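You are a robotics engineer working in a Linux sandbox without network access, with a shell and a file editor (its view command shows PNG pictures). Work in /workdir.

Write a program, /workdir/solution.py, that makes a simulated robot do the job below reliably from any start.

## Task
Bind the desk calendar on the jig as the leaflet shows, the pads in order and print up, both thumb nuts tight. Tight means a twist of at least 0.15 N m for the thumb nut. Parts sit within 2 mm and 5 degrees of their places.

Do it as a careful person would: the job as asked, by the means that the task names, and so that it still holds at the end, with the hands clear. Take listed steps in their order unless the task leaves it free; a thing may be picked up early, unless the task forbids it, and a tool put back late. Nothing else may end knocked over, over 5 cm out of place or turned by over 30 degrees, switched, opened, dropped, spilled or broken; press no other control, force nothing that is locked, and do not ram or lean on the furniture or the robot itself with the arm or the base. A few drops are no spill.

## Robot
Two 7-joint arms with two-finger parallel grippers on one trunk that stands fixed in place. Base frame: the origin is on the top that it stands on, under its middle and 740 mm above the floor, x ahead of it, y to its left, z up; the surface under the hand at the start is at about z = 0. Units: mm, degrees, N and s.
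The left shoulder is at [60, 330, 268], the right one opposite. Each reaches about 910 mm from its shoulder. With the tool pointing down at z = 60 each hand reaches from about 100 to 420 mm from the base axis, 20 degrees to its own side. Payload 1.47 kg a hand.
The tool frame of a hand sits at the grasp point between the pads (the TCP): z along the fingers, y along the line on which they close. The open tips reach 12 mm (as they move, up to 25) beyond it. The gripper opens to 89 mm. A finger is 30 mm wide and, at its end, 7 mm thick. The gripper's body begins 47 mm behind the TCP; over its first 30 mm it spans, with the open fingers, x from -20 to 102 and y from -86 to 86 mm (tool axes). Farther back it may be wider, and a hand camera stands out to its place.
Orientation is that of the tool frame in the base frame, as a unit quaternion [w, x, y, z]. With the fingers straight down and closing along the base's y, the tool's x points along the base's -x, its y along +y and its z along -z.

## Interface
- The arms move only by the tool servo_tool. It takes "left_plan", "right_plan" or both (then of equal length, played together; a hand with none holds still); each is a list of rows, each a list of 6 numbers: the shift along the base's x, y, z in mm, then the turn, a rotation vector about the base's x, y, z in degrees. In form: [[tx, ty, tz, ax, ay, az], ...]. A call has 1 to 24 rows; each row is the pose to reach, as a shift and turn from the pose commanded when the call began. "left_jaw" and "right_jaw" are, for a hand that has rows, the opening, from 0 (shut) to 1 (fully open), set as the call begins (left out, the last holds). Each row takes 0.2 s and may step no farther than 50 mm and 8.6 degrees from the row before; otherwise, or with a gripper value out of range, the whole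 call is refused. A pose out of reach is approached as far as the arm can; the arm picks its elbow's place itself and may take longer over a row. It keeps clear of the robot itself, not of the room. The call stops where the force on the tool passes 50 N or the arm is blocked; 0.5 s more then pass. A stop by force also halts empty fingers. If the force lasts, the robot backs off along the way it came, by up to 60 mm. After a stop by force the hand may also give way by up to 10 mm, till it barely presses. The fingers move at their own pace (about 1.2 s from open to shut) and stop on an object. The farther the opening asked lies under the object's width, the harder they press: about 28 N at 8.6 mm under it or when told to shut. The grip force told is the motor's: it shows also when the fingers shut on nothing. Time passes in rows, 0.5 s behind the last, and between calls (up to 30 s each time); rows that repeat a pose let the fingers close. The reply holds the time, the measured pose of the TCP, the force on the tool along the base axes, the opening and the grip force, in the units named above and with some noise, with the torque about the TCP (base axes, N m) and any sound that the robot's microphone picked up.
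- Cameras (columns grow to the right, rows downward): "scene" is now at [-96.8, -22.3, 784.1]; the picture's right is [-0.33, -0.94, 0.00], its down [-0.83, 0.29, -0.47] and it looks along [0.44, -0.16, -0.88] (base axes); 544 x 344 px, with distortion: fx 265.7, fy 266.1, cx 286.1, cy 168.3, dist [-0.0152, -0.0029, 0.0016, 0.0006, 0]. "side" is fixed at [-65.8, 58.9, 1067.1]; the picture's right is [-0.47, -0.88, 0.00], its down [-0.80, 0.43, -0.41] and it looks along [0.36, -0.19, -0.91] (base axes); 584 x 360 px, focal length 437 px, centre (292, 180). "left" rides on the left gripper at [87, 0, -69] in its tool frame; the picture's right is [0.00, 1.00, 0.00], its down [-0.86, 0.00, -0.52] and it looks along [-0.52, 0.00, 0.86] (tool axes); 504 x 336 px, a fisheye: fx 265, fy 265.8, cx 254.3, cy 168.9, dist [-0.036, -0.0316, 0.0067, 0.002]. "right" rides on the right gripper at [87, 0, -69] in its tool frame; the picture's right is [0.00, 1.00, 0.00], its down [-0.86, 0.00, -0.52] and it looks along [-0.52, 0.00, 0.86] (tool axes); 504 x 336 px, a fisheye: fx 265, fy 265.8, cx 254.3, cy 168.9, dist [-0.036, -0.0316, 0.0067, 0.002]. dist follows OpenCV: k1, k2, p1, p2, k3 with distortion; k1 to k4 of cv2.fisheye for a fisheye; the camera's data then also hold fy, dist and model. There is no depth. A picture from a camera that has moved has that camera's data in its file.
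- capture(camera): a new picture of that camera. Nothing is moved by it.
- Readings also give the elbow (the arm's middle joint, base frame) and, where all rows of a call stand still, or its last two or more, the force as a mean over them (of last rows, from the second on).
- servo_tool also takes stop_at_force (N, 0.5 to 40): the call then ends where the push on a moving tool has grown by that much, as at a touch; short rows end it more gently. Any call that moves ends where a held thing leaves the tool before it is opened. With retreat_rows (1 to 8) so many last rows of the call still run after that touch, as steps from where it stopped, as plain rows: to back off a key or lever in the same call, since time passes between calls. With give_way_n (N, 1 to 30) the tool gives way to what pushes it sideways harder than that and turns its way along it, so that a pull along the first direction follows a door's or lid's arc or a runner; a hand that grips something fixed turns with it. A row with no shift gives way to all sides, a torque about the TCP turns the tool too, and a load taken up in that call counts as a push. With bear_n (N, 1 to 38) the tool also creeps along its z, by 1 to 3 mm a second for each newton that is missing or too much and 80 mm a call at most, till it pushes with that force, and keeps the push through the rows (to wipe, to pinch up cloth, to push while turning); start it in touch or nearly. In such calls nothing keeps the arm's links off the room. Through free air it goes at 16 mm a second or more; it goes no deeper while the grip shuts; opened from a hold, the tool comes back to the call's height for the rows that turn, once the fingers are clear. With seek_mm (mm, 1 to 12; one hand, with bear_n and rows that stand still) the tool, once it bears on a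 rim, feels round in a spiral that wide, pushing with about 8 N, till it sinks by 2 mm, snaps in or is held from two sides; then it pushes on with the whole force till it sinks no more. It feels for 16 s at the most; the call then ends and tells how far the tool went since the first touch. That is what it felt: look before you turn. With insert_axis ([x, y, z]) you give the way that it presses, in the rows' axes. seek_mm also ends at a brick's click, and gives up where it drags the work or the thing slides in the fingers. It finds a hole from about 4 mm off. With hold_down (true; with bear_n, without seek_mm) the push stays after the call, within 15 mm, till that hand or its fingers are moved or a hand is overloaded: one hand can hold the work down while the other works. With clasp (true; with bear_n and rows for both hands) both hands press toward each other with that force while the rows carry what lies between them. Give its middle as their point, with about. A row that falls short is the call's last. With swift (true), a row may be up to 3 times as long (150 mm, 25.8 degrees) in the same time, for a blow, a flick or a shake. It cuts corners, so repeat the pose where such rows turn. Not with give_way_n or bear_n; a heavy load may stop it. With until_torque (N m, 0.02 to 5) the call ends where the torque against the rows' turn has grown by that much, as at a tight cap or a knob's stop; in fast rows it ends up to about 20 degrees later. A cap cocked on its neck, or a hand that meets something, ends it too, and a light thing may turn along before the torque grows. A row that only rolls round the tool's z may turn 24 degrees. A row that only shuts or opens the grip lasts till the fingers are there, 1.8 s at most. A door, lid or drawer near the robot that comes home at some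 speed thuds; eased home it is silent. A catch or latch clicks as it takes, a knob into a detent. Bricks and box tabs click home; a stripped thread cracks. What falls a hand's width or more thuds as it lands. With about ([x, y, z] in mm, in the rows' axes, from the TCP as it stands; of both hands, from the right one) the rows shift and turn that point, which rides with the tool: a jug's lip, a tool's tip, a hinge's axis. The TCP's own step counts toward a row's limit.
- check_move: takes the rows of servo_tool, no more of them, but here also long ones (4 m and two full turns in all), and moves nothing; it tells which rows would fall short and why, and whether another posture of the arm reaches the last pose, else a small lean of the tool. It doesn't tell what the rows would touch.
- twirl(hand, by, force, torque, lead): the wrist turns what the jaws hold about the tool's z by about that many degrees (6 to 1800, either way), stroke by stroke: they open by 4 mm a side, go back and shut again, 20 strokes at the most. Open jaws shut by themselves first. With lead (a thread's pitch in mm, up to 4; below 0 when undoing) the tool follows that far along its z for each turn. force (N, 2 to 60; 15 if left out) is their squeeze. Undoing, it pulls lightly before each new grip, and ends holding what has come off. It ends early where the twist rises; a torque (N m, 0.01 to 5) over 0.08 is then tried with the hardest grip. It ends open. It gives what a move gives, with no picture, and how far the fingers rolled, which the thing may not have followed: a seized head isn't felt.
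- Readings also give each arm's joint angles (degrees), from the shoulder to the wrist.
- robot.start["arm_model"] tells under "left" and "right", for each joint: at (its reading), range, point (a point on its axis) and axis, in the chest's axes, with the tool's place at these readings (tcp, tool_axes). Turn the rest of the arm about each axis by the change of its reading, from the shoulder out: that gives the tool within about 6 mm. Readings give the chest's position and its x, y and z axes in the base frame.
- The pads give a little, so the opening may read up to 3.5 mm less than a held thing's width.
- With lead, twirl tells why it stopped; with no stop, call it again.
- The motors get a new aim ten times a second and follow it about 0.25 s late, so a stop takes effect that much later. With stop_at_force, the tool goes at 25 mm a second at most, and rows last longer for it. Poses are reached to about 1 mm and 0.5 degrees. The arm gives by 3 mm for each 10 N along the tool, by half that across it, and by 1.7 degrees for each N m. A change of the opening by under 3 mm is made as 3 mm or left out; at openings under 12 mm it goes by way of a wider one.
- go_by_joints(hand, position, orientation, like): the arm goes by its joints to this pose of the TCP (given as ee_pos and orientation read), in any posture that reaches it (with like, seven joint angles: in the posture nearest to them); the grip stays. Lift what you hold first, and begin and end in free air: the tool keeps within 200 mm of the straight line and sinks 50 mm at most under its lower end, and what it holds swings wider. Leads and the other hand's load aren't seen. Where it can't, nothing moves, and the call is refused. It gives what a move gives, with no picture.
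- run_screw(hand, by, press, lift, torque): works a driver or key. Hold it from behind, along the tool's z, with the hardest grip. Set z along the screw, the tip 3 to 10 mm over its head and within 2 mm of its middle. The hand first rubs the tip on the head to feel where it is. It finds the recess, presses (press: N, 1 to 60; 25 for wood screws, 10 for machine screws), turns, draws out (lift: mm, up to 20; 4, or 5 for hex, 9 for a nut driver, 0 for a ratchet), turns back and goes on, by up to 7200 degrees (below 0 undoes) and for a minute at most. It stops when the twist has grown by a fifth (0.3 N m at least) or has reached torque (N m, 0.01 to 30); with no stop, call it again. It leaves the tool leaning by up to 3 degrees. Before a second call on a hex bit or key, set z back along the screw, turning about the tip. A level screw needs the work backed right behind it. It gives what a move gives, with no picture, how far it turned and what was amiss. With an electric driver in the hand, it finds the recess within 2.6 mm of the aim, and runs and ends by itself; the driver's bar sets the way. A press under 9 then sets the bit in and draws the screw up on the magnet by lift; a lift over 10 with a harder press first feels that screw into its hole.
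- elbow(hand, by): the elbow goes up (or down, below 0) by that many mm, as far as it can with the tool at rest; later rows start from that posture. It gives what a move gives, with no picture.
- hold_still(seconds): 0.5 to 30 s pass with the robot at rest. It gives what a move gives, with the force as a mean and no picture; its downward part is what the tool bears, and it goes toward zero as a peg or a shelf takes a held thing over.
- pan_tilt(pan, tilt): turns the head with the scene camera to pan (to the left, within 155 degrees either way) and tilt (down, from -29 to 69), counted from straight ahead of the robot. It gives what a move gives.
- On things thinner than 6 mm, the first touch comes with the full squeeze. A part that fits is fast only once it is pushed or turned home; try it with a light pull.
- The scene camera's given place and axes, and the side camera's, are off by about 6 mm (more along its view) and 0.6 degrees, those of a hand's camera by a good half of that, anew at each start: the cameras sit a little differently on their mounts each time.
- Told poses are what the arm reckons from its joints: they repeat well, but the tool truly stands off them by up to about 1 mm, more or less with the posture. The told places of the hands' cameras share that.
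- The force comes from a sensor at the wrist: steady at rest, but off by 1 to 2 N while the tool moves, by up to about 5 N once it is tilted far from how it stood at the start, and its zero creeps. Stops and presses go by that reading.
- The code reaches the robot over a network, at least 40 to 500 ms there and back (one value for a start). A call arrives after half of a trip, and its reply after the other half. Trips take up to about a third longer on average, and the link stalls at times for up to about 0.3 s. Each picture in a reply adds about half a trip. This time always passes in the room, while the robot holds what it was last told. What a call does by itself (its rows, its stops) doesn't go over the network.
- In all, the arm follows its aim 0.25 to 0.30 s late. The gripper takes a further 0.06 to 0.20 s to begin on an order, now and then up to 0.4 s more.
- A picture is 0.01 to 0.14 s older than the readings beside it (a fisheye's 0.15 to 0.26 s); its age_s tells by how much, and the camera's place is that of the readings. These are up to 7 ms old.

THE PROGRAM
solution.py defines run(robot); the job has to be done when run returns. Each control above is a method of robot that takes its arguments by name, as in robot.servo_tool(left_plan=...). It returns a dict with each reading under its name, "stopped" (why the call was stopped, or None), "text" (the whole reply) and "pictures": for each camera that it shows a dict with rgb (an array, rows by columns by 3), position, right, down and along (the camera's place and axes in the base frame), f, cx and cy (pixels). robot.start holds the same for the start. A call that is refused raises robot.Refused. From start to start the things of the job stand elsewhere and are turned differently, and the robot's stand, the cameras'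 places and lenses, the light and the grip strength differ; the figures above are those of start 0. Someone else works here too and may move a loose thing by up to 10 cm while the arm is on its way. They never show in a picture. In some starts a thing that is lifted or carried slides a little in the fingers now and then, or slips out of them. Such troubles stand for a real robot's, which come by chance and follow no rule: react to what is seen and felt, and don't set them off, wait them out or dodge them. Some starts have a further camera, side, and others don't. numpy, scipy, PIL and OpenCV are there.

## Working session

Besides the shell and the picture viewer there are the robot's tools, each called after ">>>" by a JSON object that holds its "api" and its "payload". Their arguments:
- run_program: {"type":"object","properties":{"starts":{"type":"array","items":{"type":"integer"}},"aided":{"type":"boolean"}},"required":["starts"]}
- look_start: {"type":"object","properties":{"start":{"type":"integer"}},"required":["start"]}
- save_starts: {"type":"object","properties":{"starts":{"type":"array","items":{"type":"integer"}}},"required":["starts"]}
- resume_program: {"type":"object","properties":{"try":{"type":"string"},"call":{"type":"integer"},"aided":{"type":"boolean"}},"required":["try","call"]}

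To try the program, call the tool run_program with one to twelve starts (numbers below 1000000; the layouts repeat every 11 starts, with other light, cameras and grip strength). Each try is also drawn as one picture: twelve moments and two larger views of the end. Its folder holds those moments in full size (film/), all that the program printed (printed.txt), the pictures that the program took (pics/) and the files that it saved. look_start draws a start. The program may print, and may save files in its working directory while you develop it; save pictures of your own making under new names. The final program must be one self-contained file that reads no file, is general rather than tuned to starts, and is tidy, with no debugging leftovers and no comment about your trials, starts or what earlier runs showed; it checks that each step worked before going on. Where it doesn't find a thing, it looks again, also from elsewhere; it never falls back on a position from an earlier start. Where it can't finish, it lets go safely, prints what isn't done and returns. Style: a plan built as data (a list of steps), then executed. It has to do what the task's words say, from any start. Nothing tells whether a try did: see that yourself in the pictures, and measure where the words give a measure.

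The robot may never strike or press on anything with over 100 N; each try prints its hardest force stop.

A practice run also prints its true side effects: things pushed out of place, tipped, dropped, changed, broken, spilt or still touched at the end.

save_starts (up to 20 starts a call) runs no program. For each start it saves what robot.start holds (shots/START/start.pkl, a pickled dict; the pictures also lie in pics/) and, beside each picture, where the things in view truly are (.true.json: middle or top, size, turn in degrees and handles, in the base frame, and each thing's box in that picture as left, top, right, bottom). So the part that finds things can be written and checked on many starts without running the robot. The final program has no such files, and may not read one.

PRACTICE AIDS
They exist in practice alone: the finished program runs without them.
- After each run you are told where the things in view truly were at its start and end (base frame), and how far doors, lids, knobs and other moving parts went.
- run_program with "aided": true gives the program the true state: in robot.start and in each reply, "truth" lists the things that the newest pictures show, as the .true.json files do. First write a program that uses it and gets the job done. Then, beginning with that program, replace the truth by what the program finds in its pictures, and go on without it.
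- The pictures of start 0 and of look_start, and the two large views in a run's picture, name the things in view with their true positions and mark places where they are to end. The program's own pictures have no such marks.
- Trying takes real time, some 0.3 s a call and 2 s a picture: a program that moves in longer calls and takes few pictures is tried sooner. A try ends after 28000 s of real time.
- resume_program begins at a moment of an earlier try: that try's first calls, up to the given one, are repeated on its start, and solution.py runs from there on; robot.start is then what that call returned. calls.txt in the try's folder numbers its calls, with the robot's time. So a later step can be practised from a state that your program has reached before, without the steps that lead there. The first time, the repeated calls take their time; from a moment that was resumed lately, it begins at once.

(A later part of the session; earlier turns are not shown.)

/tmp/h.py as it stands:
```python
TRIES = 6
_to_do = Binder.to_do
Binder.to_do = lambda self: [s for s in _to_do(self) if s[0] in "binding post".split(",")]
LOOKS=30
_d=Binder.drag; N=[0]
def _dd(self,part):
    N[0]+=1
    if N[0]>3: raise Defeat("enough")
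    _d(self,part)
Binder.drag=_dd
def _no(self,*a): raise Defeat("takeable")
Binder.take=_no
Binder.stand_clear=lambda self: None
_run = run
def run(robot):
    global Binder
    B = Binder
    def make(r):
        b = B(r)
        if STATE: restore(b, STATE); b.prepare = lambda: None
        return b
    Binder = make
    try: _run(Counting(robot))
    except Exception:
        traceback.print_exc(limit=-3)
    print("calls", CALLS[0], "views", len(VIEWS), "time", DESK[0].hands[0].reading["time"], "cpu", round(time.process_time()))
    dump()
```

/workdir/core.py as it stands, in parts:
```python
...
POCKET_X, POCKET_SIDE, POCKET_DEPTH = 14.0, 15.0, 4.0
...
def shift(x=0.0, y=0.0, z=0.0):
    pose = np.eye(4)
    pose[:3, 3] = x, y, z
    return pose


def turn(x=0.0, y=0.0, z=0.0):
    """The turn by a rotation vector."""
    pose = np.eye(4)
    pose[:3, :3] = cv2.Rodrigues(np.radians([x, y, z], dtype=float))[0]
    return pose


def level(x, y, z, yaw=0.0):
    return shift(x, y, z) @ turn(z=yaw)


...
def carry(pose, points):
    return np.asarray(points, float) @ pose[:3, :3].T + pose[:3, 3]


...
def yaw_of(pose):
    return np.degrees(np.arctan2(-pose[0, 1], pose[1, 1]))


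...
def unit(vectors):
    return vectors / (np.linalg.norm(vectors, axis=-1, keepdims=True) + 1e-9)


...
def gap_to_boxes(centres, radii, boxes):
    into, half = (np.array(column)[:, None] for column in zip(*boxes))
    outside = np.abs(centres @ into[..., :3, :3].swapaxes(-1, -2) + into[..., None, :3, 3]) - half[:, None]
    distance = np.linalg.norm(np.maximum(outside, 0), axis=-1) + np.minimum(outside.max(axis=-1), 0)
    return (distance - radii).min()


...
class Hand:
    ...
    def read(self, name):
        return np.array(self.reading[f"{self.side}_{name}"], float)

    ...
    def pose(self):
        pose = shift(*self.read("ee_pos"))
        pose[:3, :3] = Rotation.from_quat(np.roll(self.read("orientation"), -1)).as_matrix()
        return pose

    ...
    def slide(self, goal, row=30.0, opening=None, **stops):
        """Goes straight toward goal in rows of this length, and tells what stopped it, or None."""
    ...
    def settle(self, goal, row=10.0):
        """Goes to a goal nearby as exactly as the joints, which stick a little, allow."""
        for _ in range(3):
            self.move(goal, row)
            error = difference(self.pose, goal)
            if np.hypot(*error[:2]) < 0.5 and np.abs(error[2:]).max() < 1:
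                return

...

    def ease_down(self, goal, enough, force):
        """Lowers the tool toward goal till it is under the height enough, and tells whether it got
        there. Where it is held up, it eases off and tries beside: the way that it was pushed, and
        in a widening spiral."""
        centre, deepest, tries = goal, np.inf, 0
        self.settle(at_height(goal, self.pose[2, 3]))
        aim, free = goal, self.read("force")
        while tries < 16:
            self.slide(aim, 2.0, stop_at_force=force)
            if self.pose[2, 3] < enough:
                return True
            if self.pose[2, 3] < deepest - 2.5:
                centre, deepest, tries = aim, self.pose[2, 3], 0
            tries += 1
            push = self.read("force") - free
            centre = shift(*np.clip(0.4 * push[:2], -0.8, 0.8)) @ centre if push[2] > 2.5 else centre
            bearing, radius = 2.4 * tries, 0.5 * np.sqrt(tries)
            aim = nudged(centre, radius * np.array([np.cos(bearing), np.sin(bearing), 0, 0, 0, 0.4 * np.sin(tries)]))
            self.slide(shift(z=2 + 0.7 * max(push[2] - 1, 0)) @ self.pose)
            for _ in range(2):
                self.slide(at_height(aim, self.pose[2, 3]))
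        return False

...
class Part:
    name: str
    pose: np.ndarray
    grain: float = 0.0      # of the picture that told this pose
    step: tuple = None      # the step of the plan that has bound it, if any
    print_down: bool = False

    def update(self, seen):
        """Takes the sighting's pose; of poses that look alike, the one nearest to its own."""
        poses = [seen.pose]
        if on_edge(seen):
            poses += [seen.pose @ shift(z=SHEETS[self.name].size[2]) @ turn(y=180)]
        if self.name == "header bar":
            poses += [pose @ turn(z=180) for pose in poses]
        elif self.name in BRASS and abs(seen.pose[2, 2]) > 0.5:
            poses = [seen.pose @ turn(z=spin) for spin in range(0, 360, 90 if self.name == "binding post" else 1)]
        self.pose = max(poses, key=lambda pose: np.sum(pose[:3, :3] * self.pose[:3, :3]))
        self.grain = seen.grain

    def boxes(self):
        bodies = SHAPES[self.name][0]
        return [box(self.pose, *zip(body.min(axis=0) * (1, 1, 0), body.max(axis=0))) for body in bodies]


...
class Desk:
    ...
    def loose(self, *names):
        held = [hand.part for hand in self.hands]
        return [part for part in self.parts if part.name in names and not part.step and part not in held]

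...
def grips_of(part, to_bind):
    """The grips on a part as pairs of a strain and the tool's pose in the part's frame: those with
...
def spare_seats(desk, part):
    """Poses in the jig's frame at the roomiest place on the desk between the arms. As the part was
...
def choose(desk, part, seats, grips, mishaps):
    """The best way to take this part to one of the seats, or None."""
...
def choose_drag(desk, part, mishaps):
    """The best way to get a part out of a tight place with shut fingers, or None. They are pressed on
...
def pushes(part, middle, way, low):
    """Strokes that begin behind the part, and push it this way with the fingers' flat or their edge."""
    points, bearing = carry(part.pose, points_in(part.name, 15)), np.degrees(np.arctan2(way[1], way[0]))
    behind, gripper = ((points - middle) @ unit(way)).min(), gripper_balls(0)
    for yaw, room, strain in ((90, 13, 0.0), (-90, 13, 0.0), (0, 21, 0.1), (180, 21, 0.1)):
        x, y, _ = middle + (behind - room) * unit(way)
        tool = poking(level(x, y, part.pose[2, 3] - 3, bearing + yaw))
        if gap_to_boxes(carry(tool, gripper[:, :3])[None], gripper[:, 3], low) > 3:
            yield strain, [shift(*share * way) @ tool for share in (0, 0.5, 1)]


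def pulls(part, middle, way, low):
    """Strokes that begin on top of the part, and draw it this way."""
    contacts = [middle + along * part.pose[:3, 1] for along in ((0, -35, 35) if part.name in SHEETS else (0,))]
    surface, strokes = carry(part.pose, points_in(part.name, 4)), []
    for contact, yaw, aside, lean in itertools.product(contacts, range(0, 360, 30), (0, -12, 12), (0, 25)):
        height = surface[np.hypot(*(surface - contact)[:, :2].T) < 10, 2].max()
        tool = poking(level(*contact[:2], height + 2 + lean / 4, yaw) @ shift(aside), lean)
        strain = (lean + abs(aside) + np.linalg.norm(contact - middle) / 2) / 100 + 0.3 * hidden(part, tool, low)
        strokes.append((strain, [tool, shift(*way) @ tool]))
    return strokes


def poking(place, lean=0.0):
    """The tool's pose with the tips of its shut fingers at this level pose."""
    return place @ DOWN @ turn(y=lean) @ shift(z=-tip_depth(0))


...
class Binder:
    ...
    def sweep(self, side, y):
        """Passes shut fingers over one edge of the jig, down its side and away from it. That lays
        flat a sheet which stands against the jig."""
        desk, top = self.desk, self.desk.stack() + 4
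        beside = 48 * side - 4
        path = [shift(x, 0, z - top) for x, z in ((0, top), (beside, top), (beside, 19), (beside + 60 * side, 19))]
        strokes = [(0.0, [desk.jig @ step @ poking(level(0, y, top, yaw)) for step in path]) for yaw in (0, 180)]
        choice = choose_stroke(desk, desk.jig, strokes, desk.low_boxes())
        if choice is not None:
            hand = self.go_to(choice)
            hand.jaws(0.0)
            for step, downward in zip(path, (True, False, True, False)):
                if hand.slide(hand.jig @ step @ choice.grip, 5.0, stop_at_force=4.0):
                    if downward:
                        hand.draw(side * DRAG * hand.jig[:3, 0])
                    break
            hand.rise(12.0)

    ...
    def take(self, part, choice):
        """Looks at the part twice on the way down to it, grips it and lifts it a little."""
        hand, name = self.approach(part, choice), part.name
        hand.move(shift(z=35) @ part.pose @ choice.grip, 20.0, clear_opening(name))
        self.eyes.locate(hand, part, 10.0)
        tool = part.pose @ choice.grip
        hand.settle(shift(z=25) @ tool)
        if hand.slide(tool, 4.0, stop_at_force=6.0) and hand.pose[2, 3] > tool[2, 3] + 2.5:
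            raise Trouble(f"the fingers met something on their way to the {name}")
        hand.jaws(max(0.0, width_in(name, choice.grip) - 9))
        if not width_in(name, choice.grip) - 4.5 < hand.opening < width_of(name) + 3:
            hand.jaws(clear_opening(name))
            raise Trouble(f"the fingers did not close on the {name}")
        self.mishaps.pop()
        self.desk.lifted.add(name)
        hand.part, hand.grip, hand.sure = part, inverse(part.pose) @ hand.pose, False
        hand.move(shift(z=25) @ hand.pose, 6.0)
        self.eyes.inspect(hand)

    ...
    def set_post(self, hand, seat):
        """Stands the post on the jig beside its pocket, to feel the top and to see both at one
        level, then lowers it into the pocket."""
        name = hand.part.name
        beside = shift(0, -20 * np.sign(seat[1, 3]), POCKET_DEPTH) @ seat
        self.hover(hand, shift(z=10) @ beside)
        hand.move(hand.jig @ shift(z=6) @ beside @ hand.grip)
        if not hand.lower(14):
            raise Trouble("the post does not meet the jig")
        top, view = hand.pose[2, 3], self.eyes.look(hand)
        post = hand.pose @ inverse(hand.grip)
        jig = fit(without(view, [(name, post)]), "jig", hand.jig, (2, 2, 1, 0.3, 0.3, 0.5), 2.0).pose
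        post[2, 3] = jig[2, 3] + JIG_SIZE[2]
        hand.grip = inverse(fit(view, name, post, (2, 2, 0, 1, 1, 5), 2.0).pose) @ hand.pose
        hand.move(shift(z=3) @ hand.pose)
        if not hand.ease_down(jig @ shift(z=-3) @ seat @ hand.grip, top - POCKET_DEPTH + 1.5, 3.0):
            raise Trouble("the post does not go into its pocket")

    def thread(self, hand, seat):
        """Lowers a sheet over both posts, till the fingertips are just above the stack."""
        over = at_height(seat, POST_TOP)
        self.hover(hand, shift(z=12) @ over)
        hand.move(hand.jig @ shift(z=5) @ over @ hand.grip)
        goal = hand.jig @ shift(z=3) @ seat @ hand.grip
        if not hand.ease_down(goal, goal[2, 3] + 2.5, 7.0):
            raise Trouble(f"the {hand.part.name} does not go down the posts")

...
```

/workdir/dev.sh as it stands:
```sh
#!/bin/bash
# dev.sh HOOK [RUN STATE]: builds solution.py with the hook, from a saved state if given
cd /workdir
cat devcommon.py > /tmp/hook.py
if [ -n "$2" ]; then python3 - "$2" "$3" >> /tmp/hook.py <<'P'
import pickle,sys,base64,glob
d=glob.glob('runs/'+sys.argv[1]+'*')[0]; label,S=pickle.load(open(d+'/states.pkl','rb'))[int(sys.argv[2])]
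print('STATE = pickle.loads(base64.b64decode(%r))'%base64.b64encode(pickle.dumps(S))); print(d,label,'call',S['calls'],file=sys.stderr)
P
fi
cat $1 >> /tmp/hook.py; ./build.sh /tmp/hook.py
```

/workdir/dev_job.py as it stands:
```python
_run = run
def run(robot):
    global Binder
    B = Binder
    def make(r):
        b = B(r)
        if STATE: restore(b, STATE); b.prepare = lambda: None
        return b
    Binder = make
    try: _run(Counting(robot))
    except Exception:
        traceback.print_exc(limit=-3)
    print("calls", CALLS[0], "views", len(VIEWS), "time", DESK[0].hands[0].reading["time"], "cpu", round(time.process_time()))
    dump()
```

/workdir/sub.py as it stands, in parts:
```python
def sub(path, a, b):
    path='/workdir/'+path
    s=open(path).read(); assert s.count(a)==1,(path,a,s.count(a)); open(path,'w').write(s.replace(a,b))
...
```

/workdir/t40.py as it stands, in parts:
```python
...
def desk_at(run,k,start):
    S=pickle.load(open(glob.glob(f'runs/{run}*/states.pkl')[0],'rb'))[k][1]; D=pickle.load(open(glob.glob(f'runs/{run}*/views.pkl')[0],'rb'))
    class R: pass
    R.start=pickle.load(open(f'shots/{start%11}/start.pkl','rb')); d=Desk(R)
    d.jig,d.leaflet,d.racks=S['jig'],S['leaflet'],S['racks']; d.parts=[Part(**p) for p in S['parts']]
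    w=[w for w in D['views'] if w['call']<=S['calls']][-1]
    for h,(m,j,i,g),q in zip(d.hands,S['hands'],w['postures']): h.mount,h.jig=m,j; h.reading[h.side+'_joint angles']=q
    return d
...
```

```bash
cd /workdir; cat > /tmp/e.py <<'E'
from sub import sub
sub('src/5_hand.py','''    def ease_down(self, goal, enough, force):
        """Lowers the tool toward goal till it is under the height enough, and tells whether it got
        there. Where it is held up, it eases off and tries beside: the way that it was pushed, and
        in a widening spiral."""''','''    def ease_down(self, goal, enough, force, gain):
        """Lowers the tool toward goal till it is under the height enough, and tells whether it got
        there. Where it is held up, it eases off and tries beside: the way that it was pushed, and
        in a widening spiral, which begins anew wherever it gets deeper by gain."""''')
sub('src/5_hand.py','deepest - 2.5:','deepest - gain:')
sub('src/8_job.py','top - POCKET_DEPTH + 1.5, 3.0)','top - POCKET_DEPTH + 1.5, 3.0, 0.45)')
sub('src/8_job.py','goal[2, 3] + 2.5, 7.0)','goal[2, 3] + 2.5, 7.0, 2.5)')
s=open('src/7a_grips.py').read()
a=s.index('    for yaw, room, strain in'); b=s.index('def pulls')
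s=s[:a]+'''    sides = [(yaw, 13, aside) for yaw in (90, -90) for aside in (0, -6, 6, -11, 11)] + [(0, 21, 0), (180, 21, 0)]
    for yaw, room, aside in sides:
        x, y, _ = middle + (behind - room) * unit(way)
        tool = poking(level(x, y, part.pose[2, 3] - 3, bearing + yaw) @ shift(aside))
        if gap_to_boxes(carry(tool, gripper[:, :3])[None], gripper[:, 3], low) > 2:
            yield (room + abs(aside)) / 80, [shift(*share * way) @ tool for share in (0, 0.5, 1)]


'''+s[b:]
open('src/7a_grips.py','w').write(s)
sub('src/5_hand.py','''    print_down: bool = False
''','''    print_down: bool = False
    balks: int = 0          # how often the fingers have failed to get hold of it where it lies
''')
sub('src/8_job.py','''        hand.settle(shift(z=25) @ tool)
        if hand.slide(''','''        hand.settle(shift(z=25) @ tool)
        part.balks += 1
        if hand.slide(''')
sub('src/8_job.py','''        self.mishaps.pop()
        self.desk.lifted.add(name)
''','''        self.mishaps.pop()
        self.desk.lifted.add(name)
        part.balks = 0
''')
sub('src/8_job.py','''                if choice is not None:
                    self.take(part, choice)''','''                if choice is not None and part.balks < 2:
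                    self.take(part, choice)''')
E
python3 /tmp/e.py; cat src/[1-9]*.py > core.py; awk 'length>120{print FILENAME": "FNR}' src/*.py; cat > t53.py <<'E'
from t40 import *
import time
d=desk_at('048_start150',6,150); p=d.loose('binding post')[0]; P0=p.pose.copy()
for dx,dy,dyaw in ((0,0,0),(3,0,7),(-9,3,2),(-10,50,-9),(3,-30,187),(-14,0,7),(-18,0,7),(0,0,97),(-45,0,-83)):
    p.pose=shift(dx,dy)@shift(*P0[:3,3])@turn(z=dyaw)@shift(*-P0[:3,3])@P0
    t=time.time(); r=choose(d,p,spare_seats(d,p),grips_of(p,False),[]); c=choose_drag(d,p,[]); T=p.pose@c.grip
    print(p.pose[:3,3].round(),p.pose[:3,2].round(2),'relay',r and round(r.merit,2),'|',c.hand.side,round(c.merit,2),T[:3,3].round(),round(yaw_of(T)),c.way.round(),round(time.time()-t,1))
E
python3 t53.py
```

```text
[ 300. -162.    7.] [-0.12 -0.99 -0.1 ] relay None | left 0.04 [ 286. -226.   29.] 180 [ 0. 55.  0.] 1.7
[ 303. -162.    7.] [ 0.   -0.99 -0.1 ] relay None | left 0.26 [ 291. -187.   39.] 0 [-53.  14.   0.] 2.1
[ 291. -159.    7.] [-0.08 -0.99 -0.1 ] relay None | left 0.26 [ 283. -223.   29.] 180 [ 0. 55.  0.] 1.8
[ 290. -112.    7.] [-0.27 -0.96 -0.1 ] relay 0.35 | left 0.44 [ 283. -176.   29.] 15 [-14.  53.   0.] 1.6
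[ 303. -192.    7.] [-0.    0.99 -0.1 ] relay None | left 0.27 [ 291. -167.   39.] 0 [-53.  14.   0.] 2.1
[ 286. -162.    7.] [ 0.   -0.99 -0.1 ] relay None | left 0.35 [ 286. -228.   29.] 15 [-14.  53.   0.] 1.5
[ 282. -162.    7.] [ 0.   -0.99 -0.1 ] relay 0.39 | left 0.51 [ 282. -228.   29.] 15 [-14.  53.   0.] 2.2Traceback (most recent call last):
  File "/workdir/t53.py", line 6, in <module>
    t=time.time(); r=choose(d,p,spare_seats(d,p),grips_of(p,False),[]); c=choose_drag(d,p,[]); T=p.pose@c.grip
                                                                                                        ^^^^^^
AttributeError: 'NoneType' object has no attribute 'grip'
```

```bash
cd /workdir && ls && wc -l src/*.py && cat build.sh && cat only.sh
```

```text
build.sh
camlib.py
core.py
dev.sh
dev_drop.py
dev_job.py
dev_nut.py
dev_nut2.py
dev_probe.py
dev_steps.py
dev_stress.py
dev_survey.py
dev_thread.py
dev_topple.py
devcommon.py
devlib.py
emu.py
exp.py
fitdev.py
g1.py
g2.py
g3.py
kin.py
lg.sh
montage.py
off.py
only.sh
out.sh
pics
runs
shots
solution.py
src
src_018
src_029
src_047
start0
stress.sh
sub.py
t1.py
t10.py
t11.py
t12.py
t13.py
t14.py
t15.py
t16.py
t17.py
t18.py
t19.py
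t2.py
t20.py
t21.py
t22.py
t23.py
t24.py
t25.py
t26.py
t27.py
t28.py
t29.py
t3.py
t30.py
t31.py
t32.py
t33.py
t34.py
t35.py
t36.py
t37.py
t38.py
t39.py
t39b.py
t4.py
t40.py
t41.py
t42.py
t43.py
t44.py
t45.py
t46.py
t47.py
t48.py
t49.py
t5.py
t50.py
t51.py
t52.py
t53.py
t6.py
t7.py
t8.py
t9.py
tile.py
vw.py
   165 src/1_base.py
   176 src/2_arm.py
   133 src/3_view.py
   511 src/4_find.py
   222 src/5_hand.py
   193 src/6_space.py
   260 src/7a_grips.py
   292 src/7b_look.py
   294 src/8_job.py
    17 src/9_run.py
  2263 total
#!/bin/bash
cd /workdir
cat src/[1-9]*.py > core.py
if [ "$1" = final ]; then cp core.py solution.py; else cat core.py ${1:-dev.py} > solution.py; fi
python3 -c "import ast;ast.parse(open('/workdir/solution.py').read())"
#!/bin/bash
# only.sh "names" RUN STATE [extra python]
cat > /tmp/h.py <<Q
TRIES = 6
_to_do = Binder.to_do
Binder.to_do = lambda self: [s for s in _to_do(self) if s[0] in "$1".split(",")]
$4
Q
cat dev_job.py >> /tmp/h.py; ./dev.sh /tmp/h.py $2 $3
```

```bash
cd /workdir && cat src/1_base.py src/2_arm.py src/3_view.py
```

```text
"""Binds the desk calendar on the jig, as its leaflet shows.

Both hand cameras are calibrated on the jig, the desk is searched for the parts, and the
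steps of PLAN are then carried out one by one. Units are mm, degrees, N and N m. A pose is a
4 x 4 matrix; a part's own frame lies in the middle of its underside.
"""
import copy
import itertools
import re
from dataclasses import dataclass

import cv2
import numpy as np
from scipy.optimize import least_squares
from scipy.spatial.transform import Rotation

# The leaflet's steps: the part, and for posts and nuts the pocket of the jig that it goes to.
PLAN = [
    ("binding post", 0),
    ("binding post", 1),
    ("back board", None),
    ("orange pad", None),
    ("yellow pad", None),
    ("pink pad", None),
    ("blue pad", None),
    ("green cover", None),
    ("header bar", None),
    ("thumb nut", 0),
    ("thumb nut", 1),
]


@dataclass(frozen=True)
class Sheet:
    """A flat part with two holes. Its y runs along it, its x toward the holes."""
    size: tuple
    hole_x: float


CARD, PAD = Sheet((56, 150, 3), 18), Sheet((56, 150, 6), 18)
SHEETS = {"back board": CARD, "orange pad": PAD, "yellow pad": PAD, "pink pad": PAD, "blue pad": PAD,
          "green cover": CARD, "header bar": Sheet((18, 150, 9), 0)}
PRINTED = {"orange pad", "yellow pad", "pink pad", "blue pad", "green cover"}
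# The brass parts, with the tilts at which each can rest on a level top.
BRASS = {"binding post": (0, 96), "thumb nut": (0, 90, 180)}
# For brass that rests at each tilt, the grips that let it be turned toward upright: how far along
# the part the fingertips lie, how high, and how the tool leans.
RIGHTING = {
    90: [(-15.5, 1.5, -10), (-16.5, 5.0, 0), (-15.0, 0.5, -20)],
    96: [(-21.5, -0.5, -25), (-21.5, -0.5, -20), (-21.0, -0.5, -30)],
    180: [(0.5, 0.0, -14), (0.5, 0.0, -20)],
}
# Colours as the logarithms of red over green, of blue over green and of green, less the wood's.
COLOURS = {
    "back board": (0.05, -0.03, -0.2),
    "orange pad": (0.17, -0.145, -0.15),
    "yellow pad": (-0.085, -0.2, 0.17),
    "pink pad": (0.02, 0.255, 0.05),
    "blue pad": (-0.37, 0.475, -0.1),
    "green cover": (-0.535, 0.01, -0.35),
    "header bar": (0.095, 0.035, -0.7),
    "jig": (-0.1, 0.15, 0.2),
    "leaflet": (-0.22, 0.25, 0.35),
}
HOLE_Y, HOLE_RADIUS = 45.0, 3.6
JIG_SIZE = (52.0, 170.0, 30.0)
POCKET_X, POCKET_SIDE, POCKET_DEPTH = 14.0, 15.0, 4.0
POST_LENGTH, POST_RADIUS, POST_HEAD, POST_HEAD_HEIGHT = 50.0, 3.0, 14.0, 3.0
NUT_RADIUS, NUT_HEIGHT, COLLAR_RADIUS, COLLAR_HEIGHT = 11.4, 14.0, 7.0, 5.0
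RAIL_HEIGHT, DESK_BEGINS = 17.0, 40.0
LEAFLET_WIDTH, LEAFLET_HEIGHT, LEAFLET_LEAN = 420.0, 306.0, 30.0
FULL_OPENING, FINGER_WIDTH = 89.0, 30.0
TCP_IN_CAMERA, CAMERA_IN_TOOL = (0.0, 38.2, 104.4), (87.0, 0.0, -69.0)
TIGHT, TIGHTENING_TORQUE, THREAD_PITCH = 0.15, 0.25, 1.0
TRAVEL_HEIGHT, DRAG = 150.0, 55.0
LEAST_EASE = 0.1
SQUARE, MOST_LEAN, OVERTURN = 5.0, 62.0, 112.0
TRIES, LOOKS, RUMMAGE_AFTER = 14, 80, (7, 18, 40, 60)
POCKET_YS = (HOLE_Y, -HOLE_Y)
POST_TOP = JIG_SIZE[2] - POCKET_DEPTH + POST_LENGTH
EDGE = 0.05
WOOD = (0.25, -0.29)
COLOUR_SPREAD = (0.09, 0.11, 0.5)
SHADE_TINT = (0.115, -0.115, 0.0)


class Trouble(Exception):
    """Something that was tried did not work; it may be tried again."""


class Refusal(Trouble):
    """The robot would not carry out a call."""


class Defeat(Exception):
    """There is nothing left to try."""


# ---------------------------------------------------------------- poses

def shift(x=0.0, y=0.0, z=0.0):
    pose = np.eye(4)
    pose[:3, 3] = x, y, z
    return pose


def turn(x=0.0, y=0.0, z=0.0):
    """The turn by a rotation vector."""
    pose = np.eye(4)
    pose[:3, :3] = cv2.Rodrigues(np.radians([x, y, z], dtype=float))[0]
    return pose


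def level(x, y, z, yaw=0.0):
    return shift(x, y, z) @ turn(z=yaw)


def at_height(pose, z):
    return shift(z=z - pose[2, 3]) @ pose


def inverse(pose):
    return np.linalg.inv(pose)


def carry(pose, points):
    return np.asarray(points, float) @ pose[:3, :3].T + pose[:3, 3]


def difference(start, goal):
    """The shift and the rotation vector, along the base axes, that lead from start to goal."""
    rotation = Rotation.from_matrix(goal[:3, :3] @ start[:3, :3].T)
    return np.r_[goal[:3, 3] - start[:3, 3], rotation.as_rotvec(degrees=True)]


def nudged(pose, step):
    """The pose after a step as difference gives it."""
    moved = turn(*step[3:]) @ pose
    moved[:3, 3] = pose[:3, 3] + step[:3]
    return moved


def yaw_of(pose):
    return np.degrees(np.arctan2(-pose[0, 1], pose[1, 1]))


def tilt_of(pose):
    return np.degrees(np.arccos(np.clip(pose[2, 2], -1, 1)))


def wrapped(angle, period=360.0):
    return (angle + period / 2) % period - period / 2


def apart(a, b):
    """How far apart two poses are, seen from above."""
    return float(np.hypot(*(a[:2, 3] - b[:2, 3])))


def unit(vectors):
    return vectors / (np.linalg.norm(vectors, axis=-1, keepdims=True) + 1e-9)


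DOWN = turn(y=180)


# ---------------------------------------------------------------- the robot's shape

# Balls round the upright arm: link, then forward, outward and up from the shoulder, and radius.
ARM_BALLS = np.array([
    (0, 0, 0, -250, 60), (0, 0, 0, -195, 50), (0, 0, 0, -140, 50),
    (1, 0, 0, -70, 50), (1, 0, -10, 0, 52),
    (2, 0, -72, 0, 50), (2, 0, -62, 60, 46), (2, 0, -35, 120, 46), (2, 0, 0, 175, 48),
    (3, 0, 0, 235, 48), (3, 45, 0, 290, 50), (3, 52, 45, 293, 48),
    (4, 52, 78, 293, 46), (4, 15, 90, 330, 32), (4, -25, 76, 368, 46), (4, -25, 38, 368, 46),
    (4, -25, 0, 368, 48), (4, -25, 0, 420, 46), (4, -25, 0, 470, 46),
    (5, -25, 8, 505, 42), (5, -25, 52, 545, 30), (5, -25, 76, 590, 26), (5, -25, 58, 635, 44),
    (6, -25, 0, 635, 46), (6, -101, 0, 600, 43), (6, -101, 0, 645, 43), (6, -101, 0, 700, 43),
], float)
# Balls round the gripper's body and its camera, in the tool frame.
PALM_BALLS = np.array([
    (0, 0, -140, 40), (0, 18, -110, 36), (0, -18, -110, 36), (0, 0, -67, 20), (0, 25, -67, 20),
    (0, -25, -67, 20), (-34, 0, -98, 26), (85, 0, -68, 24), (66, 0, -100, 16), (48, 0, -125, 16),
], float)
# Balls round one finger's plate, rib and links: across it, outward from its pad, back from its tip, and radius.
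FINGER_BALLS = np.array(
    [(x, r, back, r) for x in (-12, -4, 4, 12) for back, r in ((3, 3.5), (10, 4), (18, 4.5), (26, 5))]
    + [(x, 10, back, 4.2) for x in (-3, 3) for back in (13, 19, 26)]
    + [(x, out, back, r) for x in (-8, 8) for out, back, r in ((9, 36, 9), (13, 47, 11), (28, 61, 14))],
    float)
# Balls round the mast between the arms, and round the neck and the head that it bears.
MAST_BALLS = np.array([(30, 0, 10, 42)] + [(0, 0, z, 42) for z in range(0, 330, 40)], float)
HEAD_BALLS = np.array([(-60, 0, z, 60) for z in range(360, 900, 70)], float)


def tip_depth(opening):
    """How far the fingertips reach beyond the TCP; they close along an arc."""
    return float(np.sqrt(55.5 ** 2 - ((opening - 17) / 2) ** 2) - 30.4)


def gripper_balls(opening):
    x, out, back, radius = FINGER_BALLS.T
    fingers = [np.c_[x, side * (opening / 2 + out), tip_depth(opening) - back, radius] for side in (1, -1)]
    return np.vstack([PALM_BALLS] + fingers)


class Arm:
    """One arm's kinematics, from the model that the robot tells."""

    def __init__(self, side, start):
        model = start["arm_model"][side]
        self.outward = 1.0 if side == "left" else -1.0
        self.limits = np.array(model["range"], float)
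        self.points = np.array(model["point"], float) + start["chest position"]
        self.axes = unit(np.array(model["axis"], float))
        self.tool = shift(*np.add(model["tcp"], start["chest position"]))
        self.tool[:3, :3] = Rotation.from_matrix(np.array(model["tool_axes"]).T).as_matrix()
        upright = self.links(-np.array(model["at"], float))[0]
        self.points, self.axes = self.joint_lines(upright)
        self.tool = upright[7] @ self.tool
        self.shoulder = self.points[0]

    def links(self, postures):
        """For each posture, how the base and the seven links have moved from upright."""
        angles = np.radians(np.atleast_2d(postures))[:, :, None, None]
        cross = np.cross(np.eye(3), self.axes[:, None])
        joints = np.tile(np.eye(4), (len(angles), 7, 1, 1))
        joints[..., :3, :3] += np.sin(angles) * cross + (1 - np.cos(angles)) * (cross @ cross)
        joints[..., :3, 3] = self.points - np.einsum("njab,jb->nja", joints[..., :3, :3], self.points)
        links = np.tile(np.eye(4), (len(angles), 8, 1, 1))
        for j in range(7):
            links[:, j + 1] = links[:, j] @ joints[:, j]
        return links

    def joint_lines(self, links):
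        rotations = links[:7, :3, :3]
        points = np.einsum("jab,jb->ja", rotations, self.points) + links[:7, :3, 3]
        return points, np.einsum("jab,jb->ja", rotations, self.axes)

    def tool_at(self, posture):
        return self.links(posture)[0, 7] @ self.tool

    def solve(self, goal, swivel=0.0):
        """The elbow-up posture that reaches goal with the third joint at swivel, or None."""
        reach = goal[:3, 3] - self.shoulder
        bearing = -self.outward * np.degrees(np.arctan2(reach[1], reach[0]))
        bend = np.interp(np.hypot(*reach[:2]), (200, 450, 650, 750), (175, 130, 75, 45))
        lean = 0.6 * (145 - bend)
        posture = np.array([bearing - swivel, lean * np.cos(np.radians(swivel)), swivel, bend, 0,
                            180 - lean - bend, 0])
        seen = self.tool_at(posture)
        roll = np.degrees(np.arctan2(goal[:3, 0] @ seen[:3, 1], goal[:3, 0] @ seen[:3, 0]))
        posture[6] = -self.outward * roll
        posture = self.follow(posture, goal, (0, 1, 3, 4, 5, 6))
        if posture is not None:
            posture[6] = wrapped(posture[6])
        return posture

    def follow(self, posture, goal, joints=range(7)):
        """Where the least motion of these joints takes the arm to reach goal, or None."""
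        posture, joints = np.array(posture, float), list(joints)
        for _ in range(30):
            links = self.links(posture)[0]
            tool = links[7] @ self.tool
            error = difference(tool, goal)
            if np.abs(error).max() < 0.02:
                return posture
            points, axes = self.joint_lines(links)
            jacobian = np.c_[np.cross(axes, tool[:3, 3] - points) / 300, axes].T[:, joints]
            error[:3] = np.degrees(error[:3] / 300)
            step = jacobian.T @ np.linalg.solve(jacobian @ jacobian.T + 1e-4 * np.eye(6), error)
            posture[joints] += step * min(1.0, 20 / np.abs(step).max())
        return None

    def through(self, posture, poses):
        """The postures that rows through these poses lead to, or None if one is out of reach."""
        postures = []
        for pose in poses:
            posture = self.follow(posture, pose)
            if posture is None:
                return None
            postures.append(posture)
        return postures

    def comfort(self, posture):
        """Degrees left to the nearest joint limit, to a straight elbow or to a straight wrist."""
        room = np.minimum(posture - self.limits[:, 0], self.limits[:, 1] - posture)
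        room[3] = min(3 * room[3], posture[3] - 35)
        room[5] = min(room[5], posture[5] - 5)
        room[6] -= 8
        return float(room.min())

    def balls(self, postures, opening, load=None):
        """Centres (posture, ball, xyz) and radii: the arm's, then the gripper's, then its load's."""
        links = self.links(postures)
        own = links[:, ARM_BALLS[:, 0].astype(int)]
        upright = self.shoulder + ARM_BALLS[:, 1:4] * (1, self.outward, 1)
        arm = np.einsum("nkab,kb->nka", own[..., :3, :3], upright) + own[..., :3, 3]
        rest = gripper_balls(opening) if load is None else np.vstack([gripper_balls(opening), load])
        tools = links[:, 7] @ self.tool
        hand = np.einsum("nab,kb->nka", tools[:, :3, :3], rest[:, :3]) + tools[:, None, :3, 3]
        return np.concatenate([arm, hand], axis=1), np.r_[ARM_BALLS[:, 4], rest[:, 3]]


def box(pose, x, y, z):
    """A box that spans these ranges in the frame of pose."""
    spans = np.array([x, y, z], float)
    return inverse(pose @ shift(*spans.mean(axis=1))), (spans[:, 1] - spans[:, 0]) / 2


def top_of(thing):
    into, half = thing
    return inverse(into)[2, 3] + np.abs(into[:3, 2]) @ half


def gap_to_boxes(centres, radii, boxes):
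    into, half = (np.array(column)[:, None] for column in zip(*boxes))
    outside = np.abs(centres @ into[..., :3, :3].swapaxes(-1, -2) + into[..., None, :3, 3]) - half[:, None]
    distance = np.linalg.norm(np.maximum(outside, 0), axis=-1) + np.minimum(outside.max(axis=-1), 0)
    return (distance - radii).min()


def gap_between(centres, radii, other_centres, other_radii):
    distance = np.linalg.norm(centres[..., :, None, :] - other_centres[..., None, :, :], axis=-1)
    return (distance - radii[:, None] - other_radii).min()


def room_boxes(jig):
    """The walls and the shelves round the desk that the jig is bolted to."""
    wide, high = (-2000, 2000), (-100, 2000)
    return [
        box(jig, wide, (645, 900), high),
        box(jig, wide, (-800, -505), high),
        box(jig, (405, 700), wide, high),
        box(jig, (235, 700), wide, (530, 2000)),
        box(jig @ shift(235, 0, 530) @ turn(y=35), (0, 400), wide, (0, 100)),
    ]


def leaflet_box(leaflet):
    return box(leaflet @ turn(y=LEAFLET_LEAN), (0, 130), (-LEAFLET_WIDTH / 2, LEAFLET_WIDTH / 2), (0, LEAFLET_HEIGHT))


# ---------------------------------------------------------------- pictures

class View:
    """One picture with its camera. mount corrects the camera's told place, in its own axes."""

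    def __init__(self, picture, robot_balls, leaflet=None, mount=(0.0,) * 6):
        axes = np.array([picture["right"], picture["down"], picture["along"]]).T
        self.told = shift(*picture["position"])
        self.told[:3, :3] = Rotation.from_matrix(axes).as_matrix()
        self.camera = self.told @ small_motion(mount)
        self.focal = np.array([picture["f"], picture.get("fy", picture["f"])])
        self.centre = np.array([picture["cx"], picture["cy"]])
        self.fisheye = picture.get("model") == "fisheye"
        self.lens = np.array(picture.get("dist", np.zeros(5)), float)
        self.screens = []   # boxes that hide what is behind them
        height, width = picture["rgb"].shape[:2]
        pixels = np.stack(np.meshgrid(np.arange(1.5, width, 4), np.arange(1.5, height, 4)), axis=-1)
        rays = self.rays(pixels)
        free = self.free_of(rays, *robot_balls)
        if leaflet is not None:
            free &= self.beside(rays, leaflet)
        if self.fisheye:
            free &= np.linalg.norm(pixels - self.centre, axis=-1) < 0.98 * self.focal[0]
        self.free = cv2.resize(np.float32(free), (width, height), interpolation=cv2.INTER_NEAREST)
        tone = np.log(np.float32(picture["rgb"]) + 6)
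        colour = np.dstack([tone[..., 0] - tone[..., 1], tone[..., 2] - tone[..., 1], tone[..., 1]])
        coarse = cv2.resize(colour, free.shape[::-1], interpolation=cv2.INTER_AREA)
        self.colour = colour - np.float32(wood_among(coarse[free & (rays[..., 2] < -0.5)]))
        self.balanced = np.exp(self.colour[..., 2:] + np.insert(self.colour[..., :2], 1, 0, axis=-1))
        self.brass = self.balanced @ np.float32([0.5, 0.5, -1])

    def free_of(self, rays, centres, radii):
        """Which rays pass all these balls."""
        offsets = centres - self.camera[:3, 3]
        distances = np.linalg.norm(offsets, axis=1)
        ahead = distances > radii + 10
        grazing = np.sqrt(1 - (radii[ahead] / distances[ahead]) ** 2)
        hit = (rays @ unit(offsets[ahead]).T > grazing).any(axis=-1)
        return cv2.dilate(np.uint8(hit), np.ones((3, 3))) == 0

    def beside(self, rays, leaflet):
        """Which rays miss the leaflet, whose drawings look like the parts."""
        into = inverse(leaflet @ turn(y=LEAFLET_LEAN))
        eye, rays = carry(into, self.camera[:3, 3]), rays @ into[:3, :3].T
        depth = -eye[0] / np.where(rays[..., 0] == 0, 1e-9, rays[..., 0])
        across, up = eye[1] + depth * rays[..., 1], eye[2] + depth * rays[..., 2]
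        return (depth < 0) | (np.abs(across) > LEAFLET_WIDTH / 2) | (up < 10) | (up > LEAFLET_HEIGHT)

    def project(self, points, camera=None):
        seen = carry(inverse(self.camera if camera is None else camera), points)
        x, y, z = seen[..., 0], seen[..., 1], seen[..., 2]
        if self.fisheye:
            radius = np.hypot(x, y) + 1e-9
            angle = np.minimum(np.arctan2(radius, z), 1.3)
            scale = angle * np.polyval([*self.lens[::-1], 1], angle ** 2) / radius
            x, y = x * scale, y * scale
        else:
            k1, k2, p1, p2, k3 = self.lens
            x, y = x / np.maximum(z, 1), y / np.maximum(z, 1)
            r2 = np.minimum(x * x + y * y, 4)
            scale = np.polyval([k3, k2, k1, 1], r2)
            x, y = (x * scale + 2 * p1 * x * y + p2 * (r2 + 2 * x * x),
                    y * scale + 2 * p2 * x * y + p1 * (r2 + 2 * y * y))
        return np.stack([x, y], axis=-1) * self.focal + self.centre

    def rays(self, pixels):
        plain = ((np.asarray(pixels, float) - self.centre) / self.focal).reshape(-1, 1, 2)
        undistort = cv2.fisheye.undistortPoints if self.fisheye else cv2.undistortPoints
        straight = undistort(plain, np.eye(3), self.lens).reshape(np.shape(pixels))
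        return unit(np.insert(straight, 2, 1.0, axis=-1)) @ self.camera[:3, :3].T

    def on_level(self, pixels, z):
        """The points at height z that these pixels show."""
        rays, eye = self.rays(pixels), self.camera[:3, 3]
        return eye + rays * (z - eye[2]) / np.minimum(rays[..., 2:], -0.02)

    def grain(self, point):
        """How many mm a pixel spans at this point."""
        return np.linalg.norm(point - self.camera[:3, 3]) / self.focal[0]

    def shows(self, points):
        """Which of these points lie in the picture, with neither the robot nor a screen before them."""
        shown = sample(self.free, self.project(points)) > 0.5
        for into, half in self.screens:
            eye = carry(into, self.camera[:3, 3])
            faces = (np.outer((-1, 1), half + (2, 2, -1))[:, None] - eye) / (carry(into, points) - eye + 1e-9)
            shown &= faces.min(axis=0).max(axis=1) > np.minimum(faces.max(axis=0).min(axis=1), 1)
        return shown

    def has_room_at(self, point):
        """Whether this point lies above the desk and within no screen."""
        return point[2] > 0 and all(np.any(np.abs(carry(into, point)) > half) for into, half in self.screens)

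    def floors_at(self, point, margin):
        """The heights of the screens' tops that come within margin of this point, seen from above."""
        return {round(top_of((into, half))) for into, half in self.screens
                if into[2, 2] > 0.999 and np.all(np.abs(carry(into, point)[:2]) < half[:2] + margin)}

    def likeness(self, name):
        """For each pixel, from 0 to 1, how much it has this thing's colour. Walnut has the desk's
        hue, but in any shade it is darker and bluer."""
        offset = colour_offset(self.colour, name)
        if name == "header bar":
            return np.exp(-0.1 * offset[..., 0] ** 4) * np.clip(self.colour @ np.float32([0, 1.6, -0.8]), 0, 1)
        return np.exp(-0.5 * (offset ** 2).sum(axis=-1))


def colour_offset(colours, name):
    """How far these colours lie from the thing's, in spreads. In the shade all things look warmer."""
    offset = colours - np.float32(COLOURS[name])
    return (offset + offset[..., 2:] * np.float32(SHADE_TINT)) / np.float32(COLOUR_SPREAD)


def small_motion(step):
    return shift(*step[:3]) @ turn(*step[3:])


def sample(image, pixels, order=cv2.INTER_LINEAR):
    """The image's values at these pixels; zero outside it."""
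    places = np.float32(pixels).reshape(len(pixels), -1, 2)
    return cv2.remap(image, places, None, order).reshape(pixels.shape[:-1] + image.shape[2:])


def wood_among(colours):
    """The colour of the desk's wood: the commonest one near that of wood in white light."""
    wood = np.array([*WOOD, 5.0])
    for width in (0.16, 0.1, 0.07, 0.05):
        near = colours[np.linalg.norm(colours[:, :2] - wood[:2], axis=1) < width]
        if len(near) > 50:
            wood = np.median(near, axis=0)
    return wood
```

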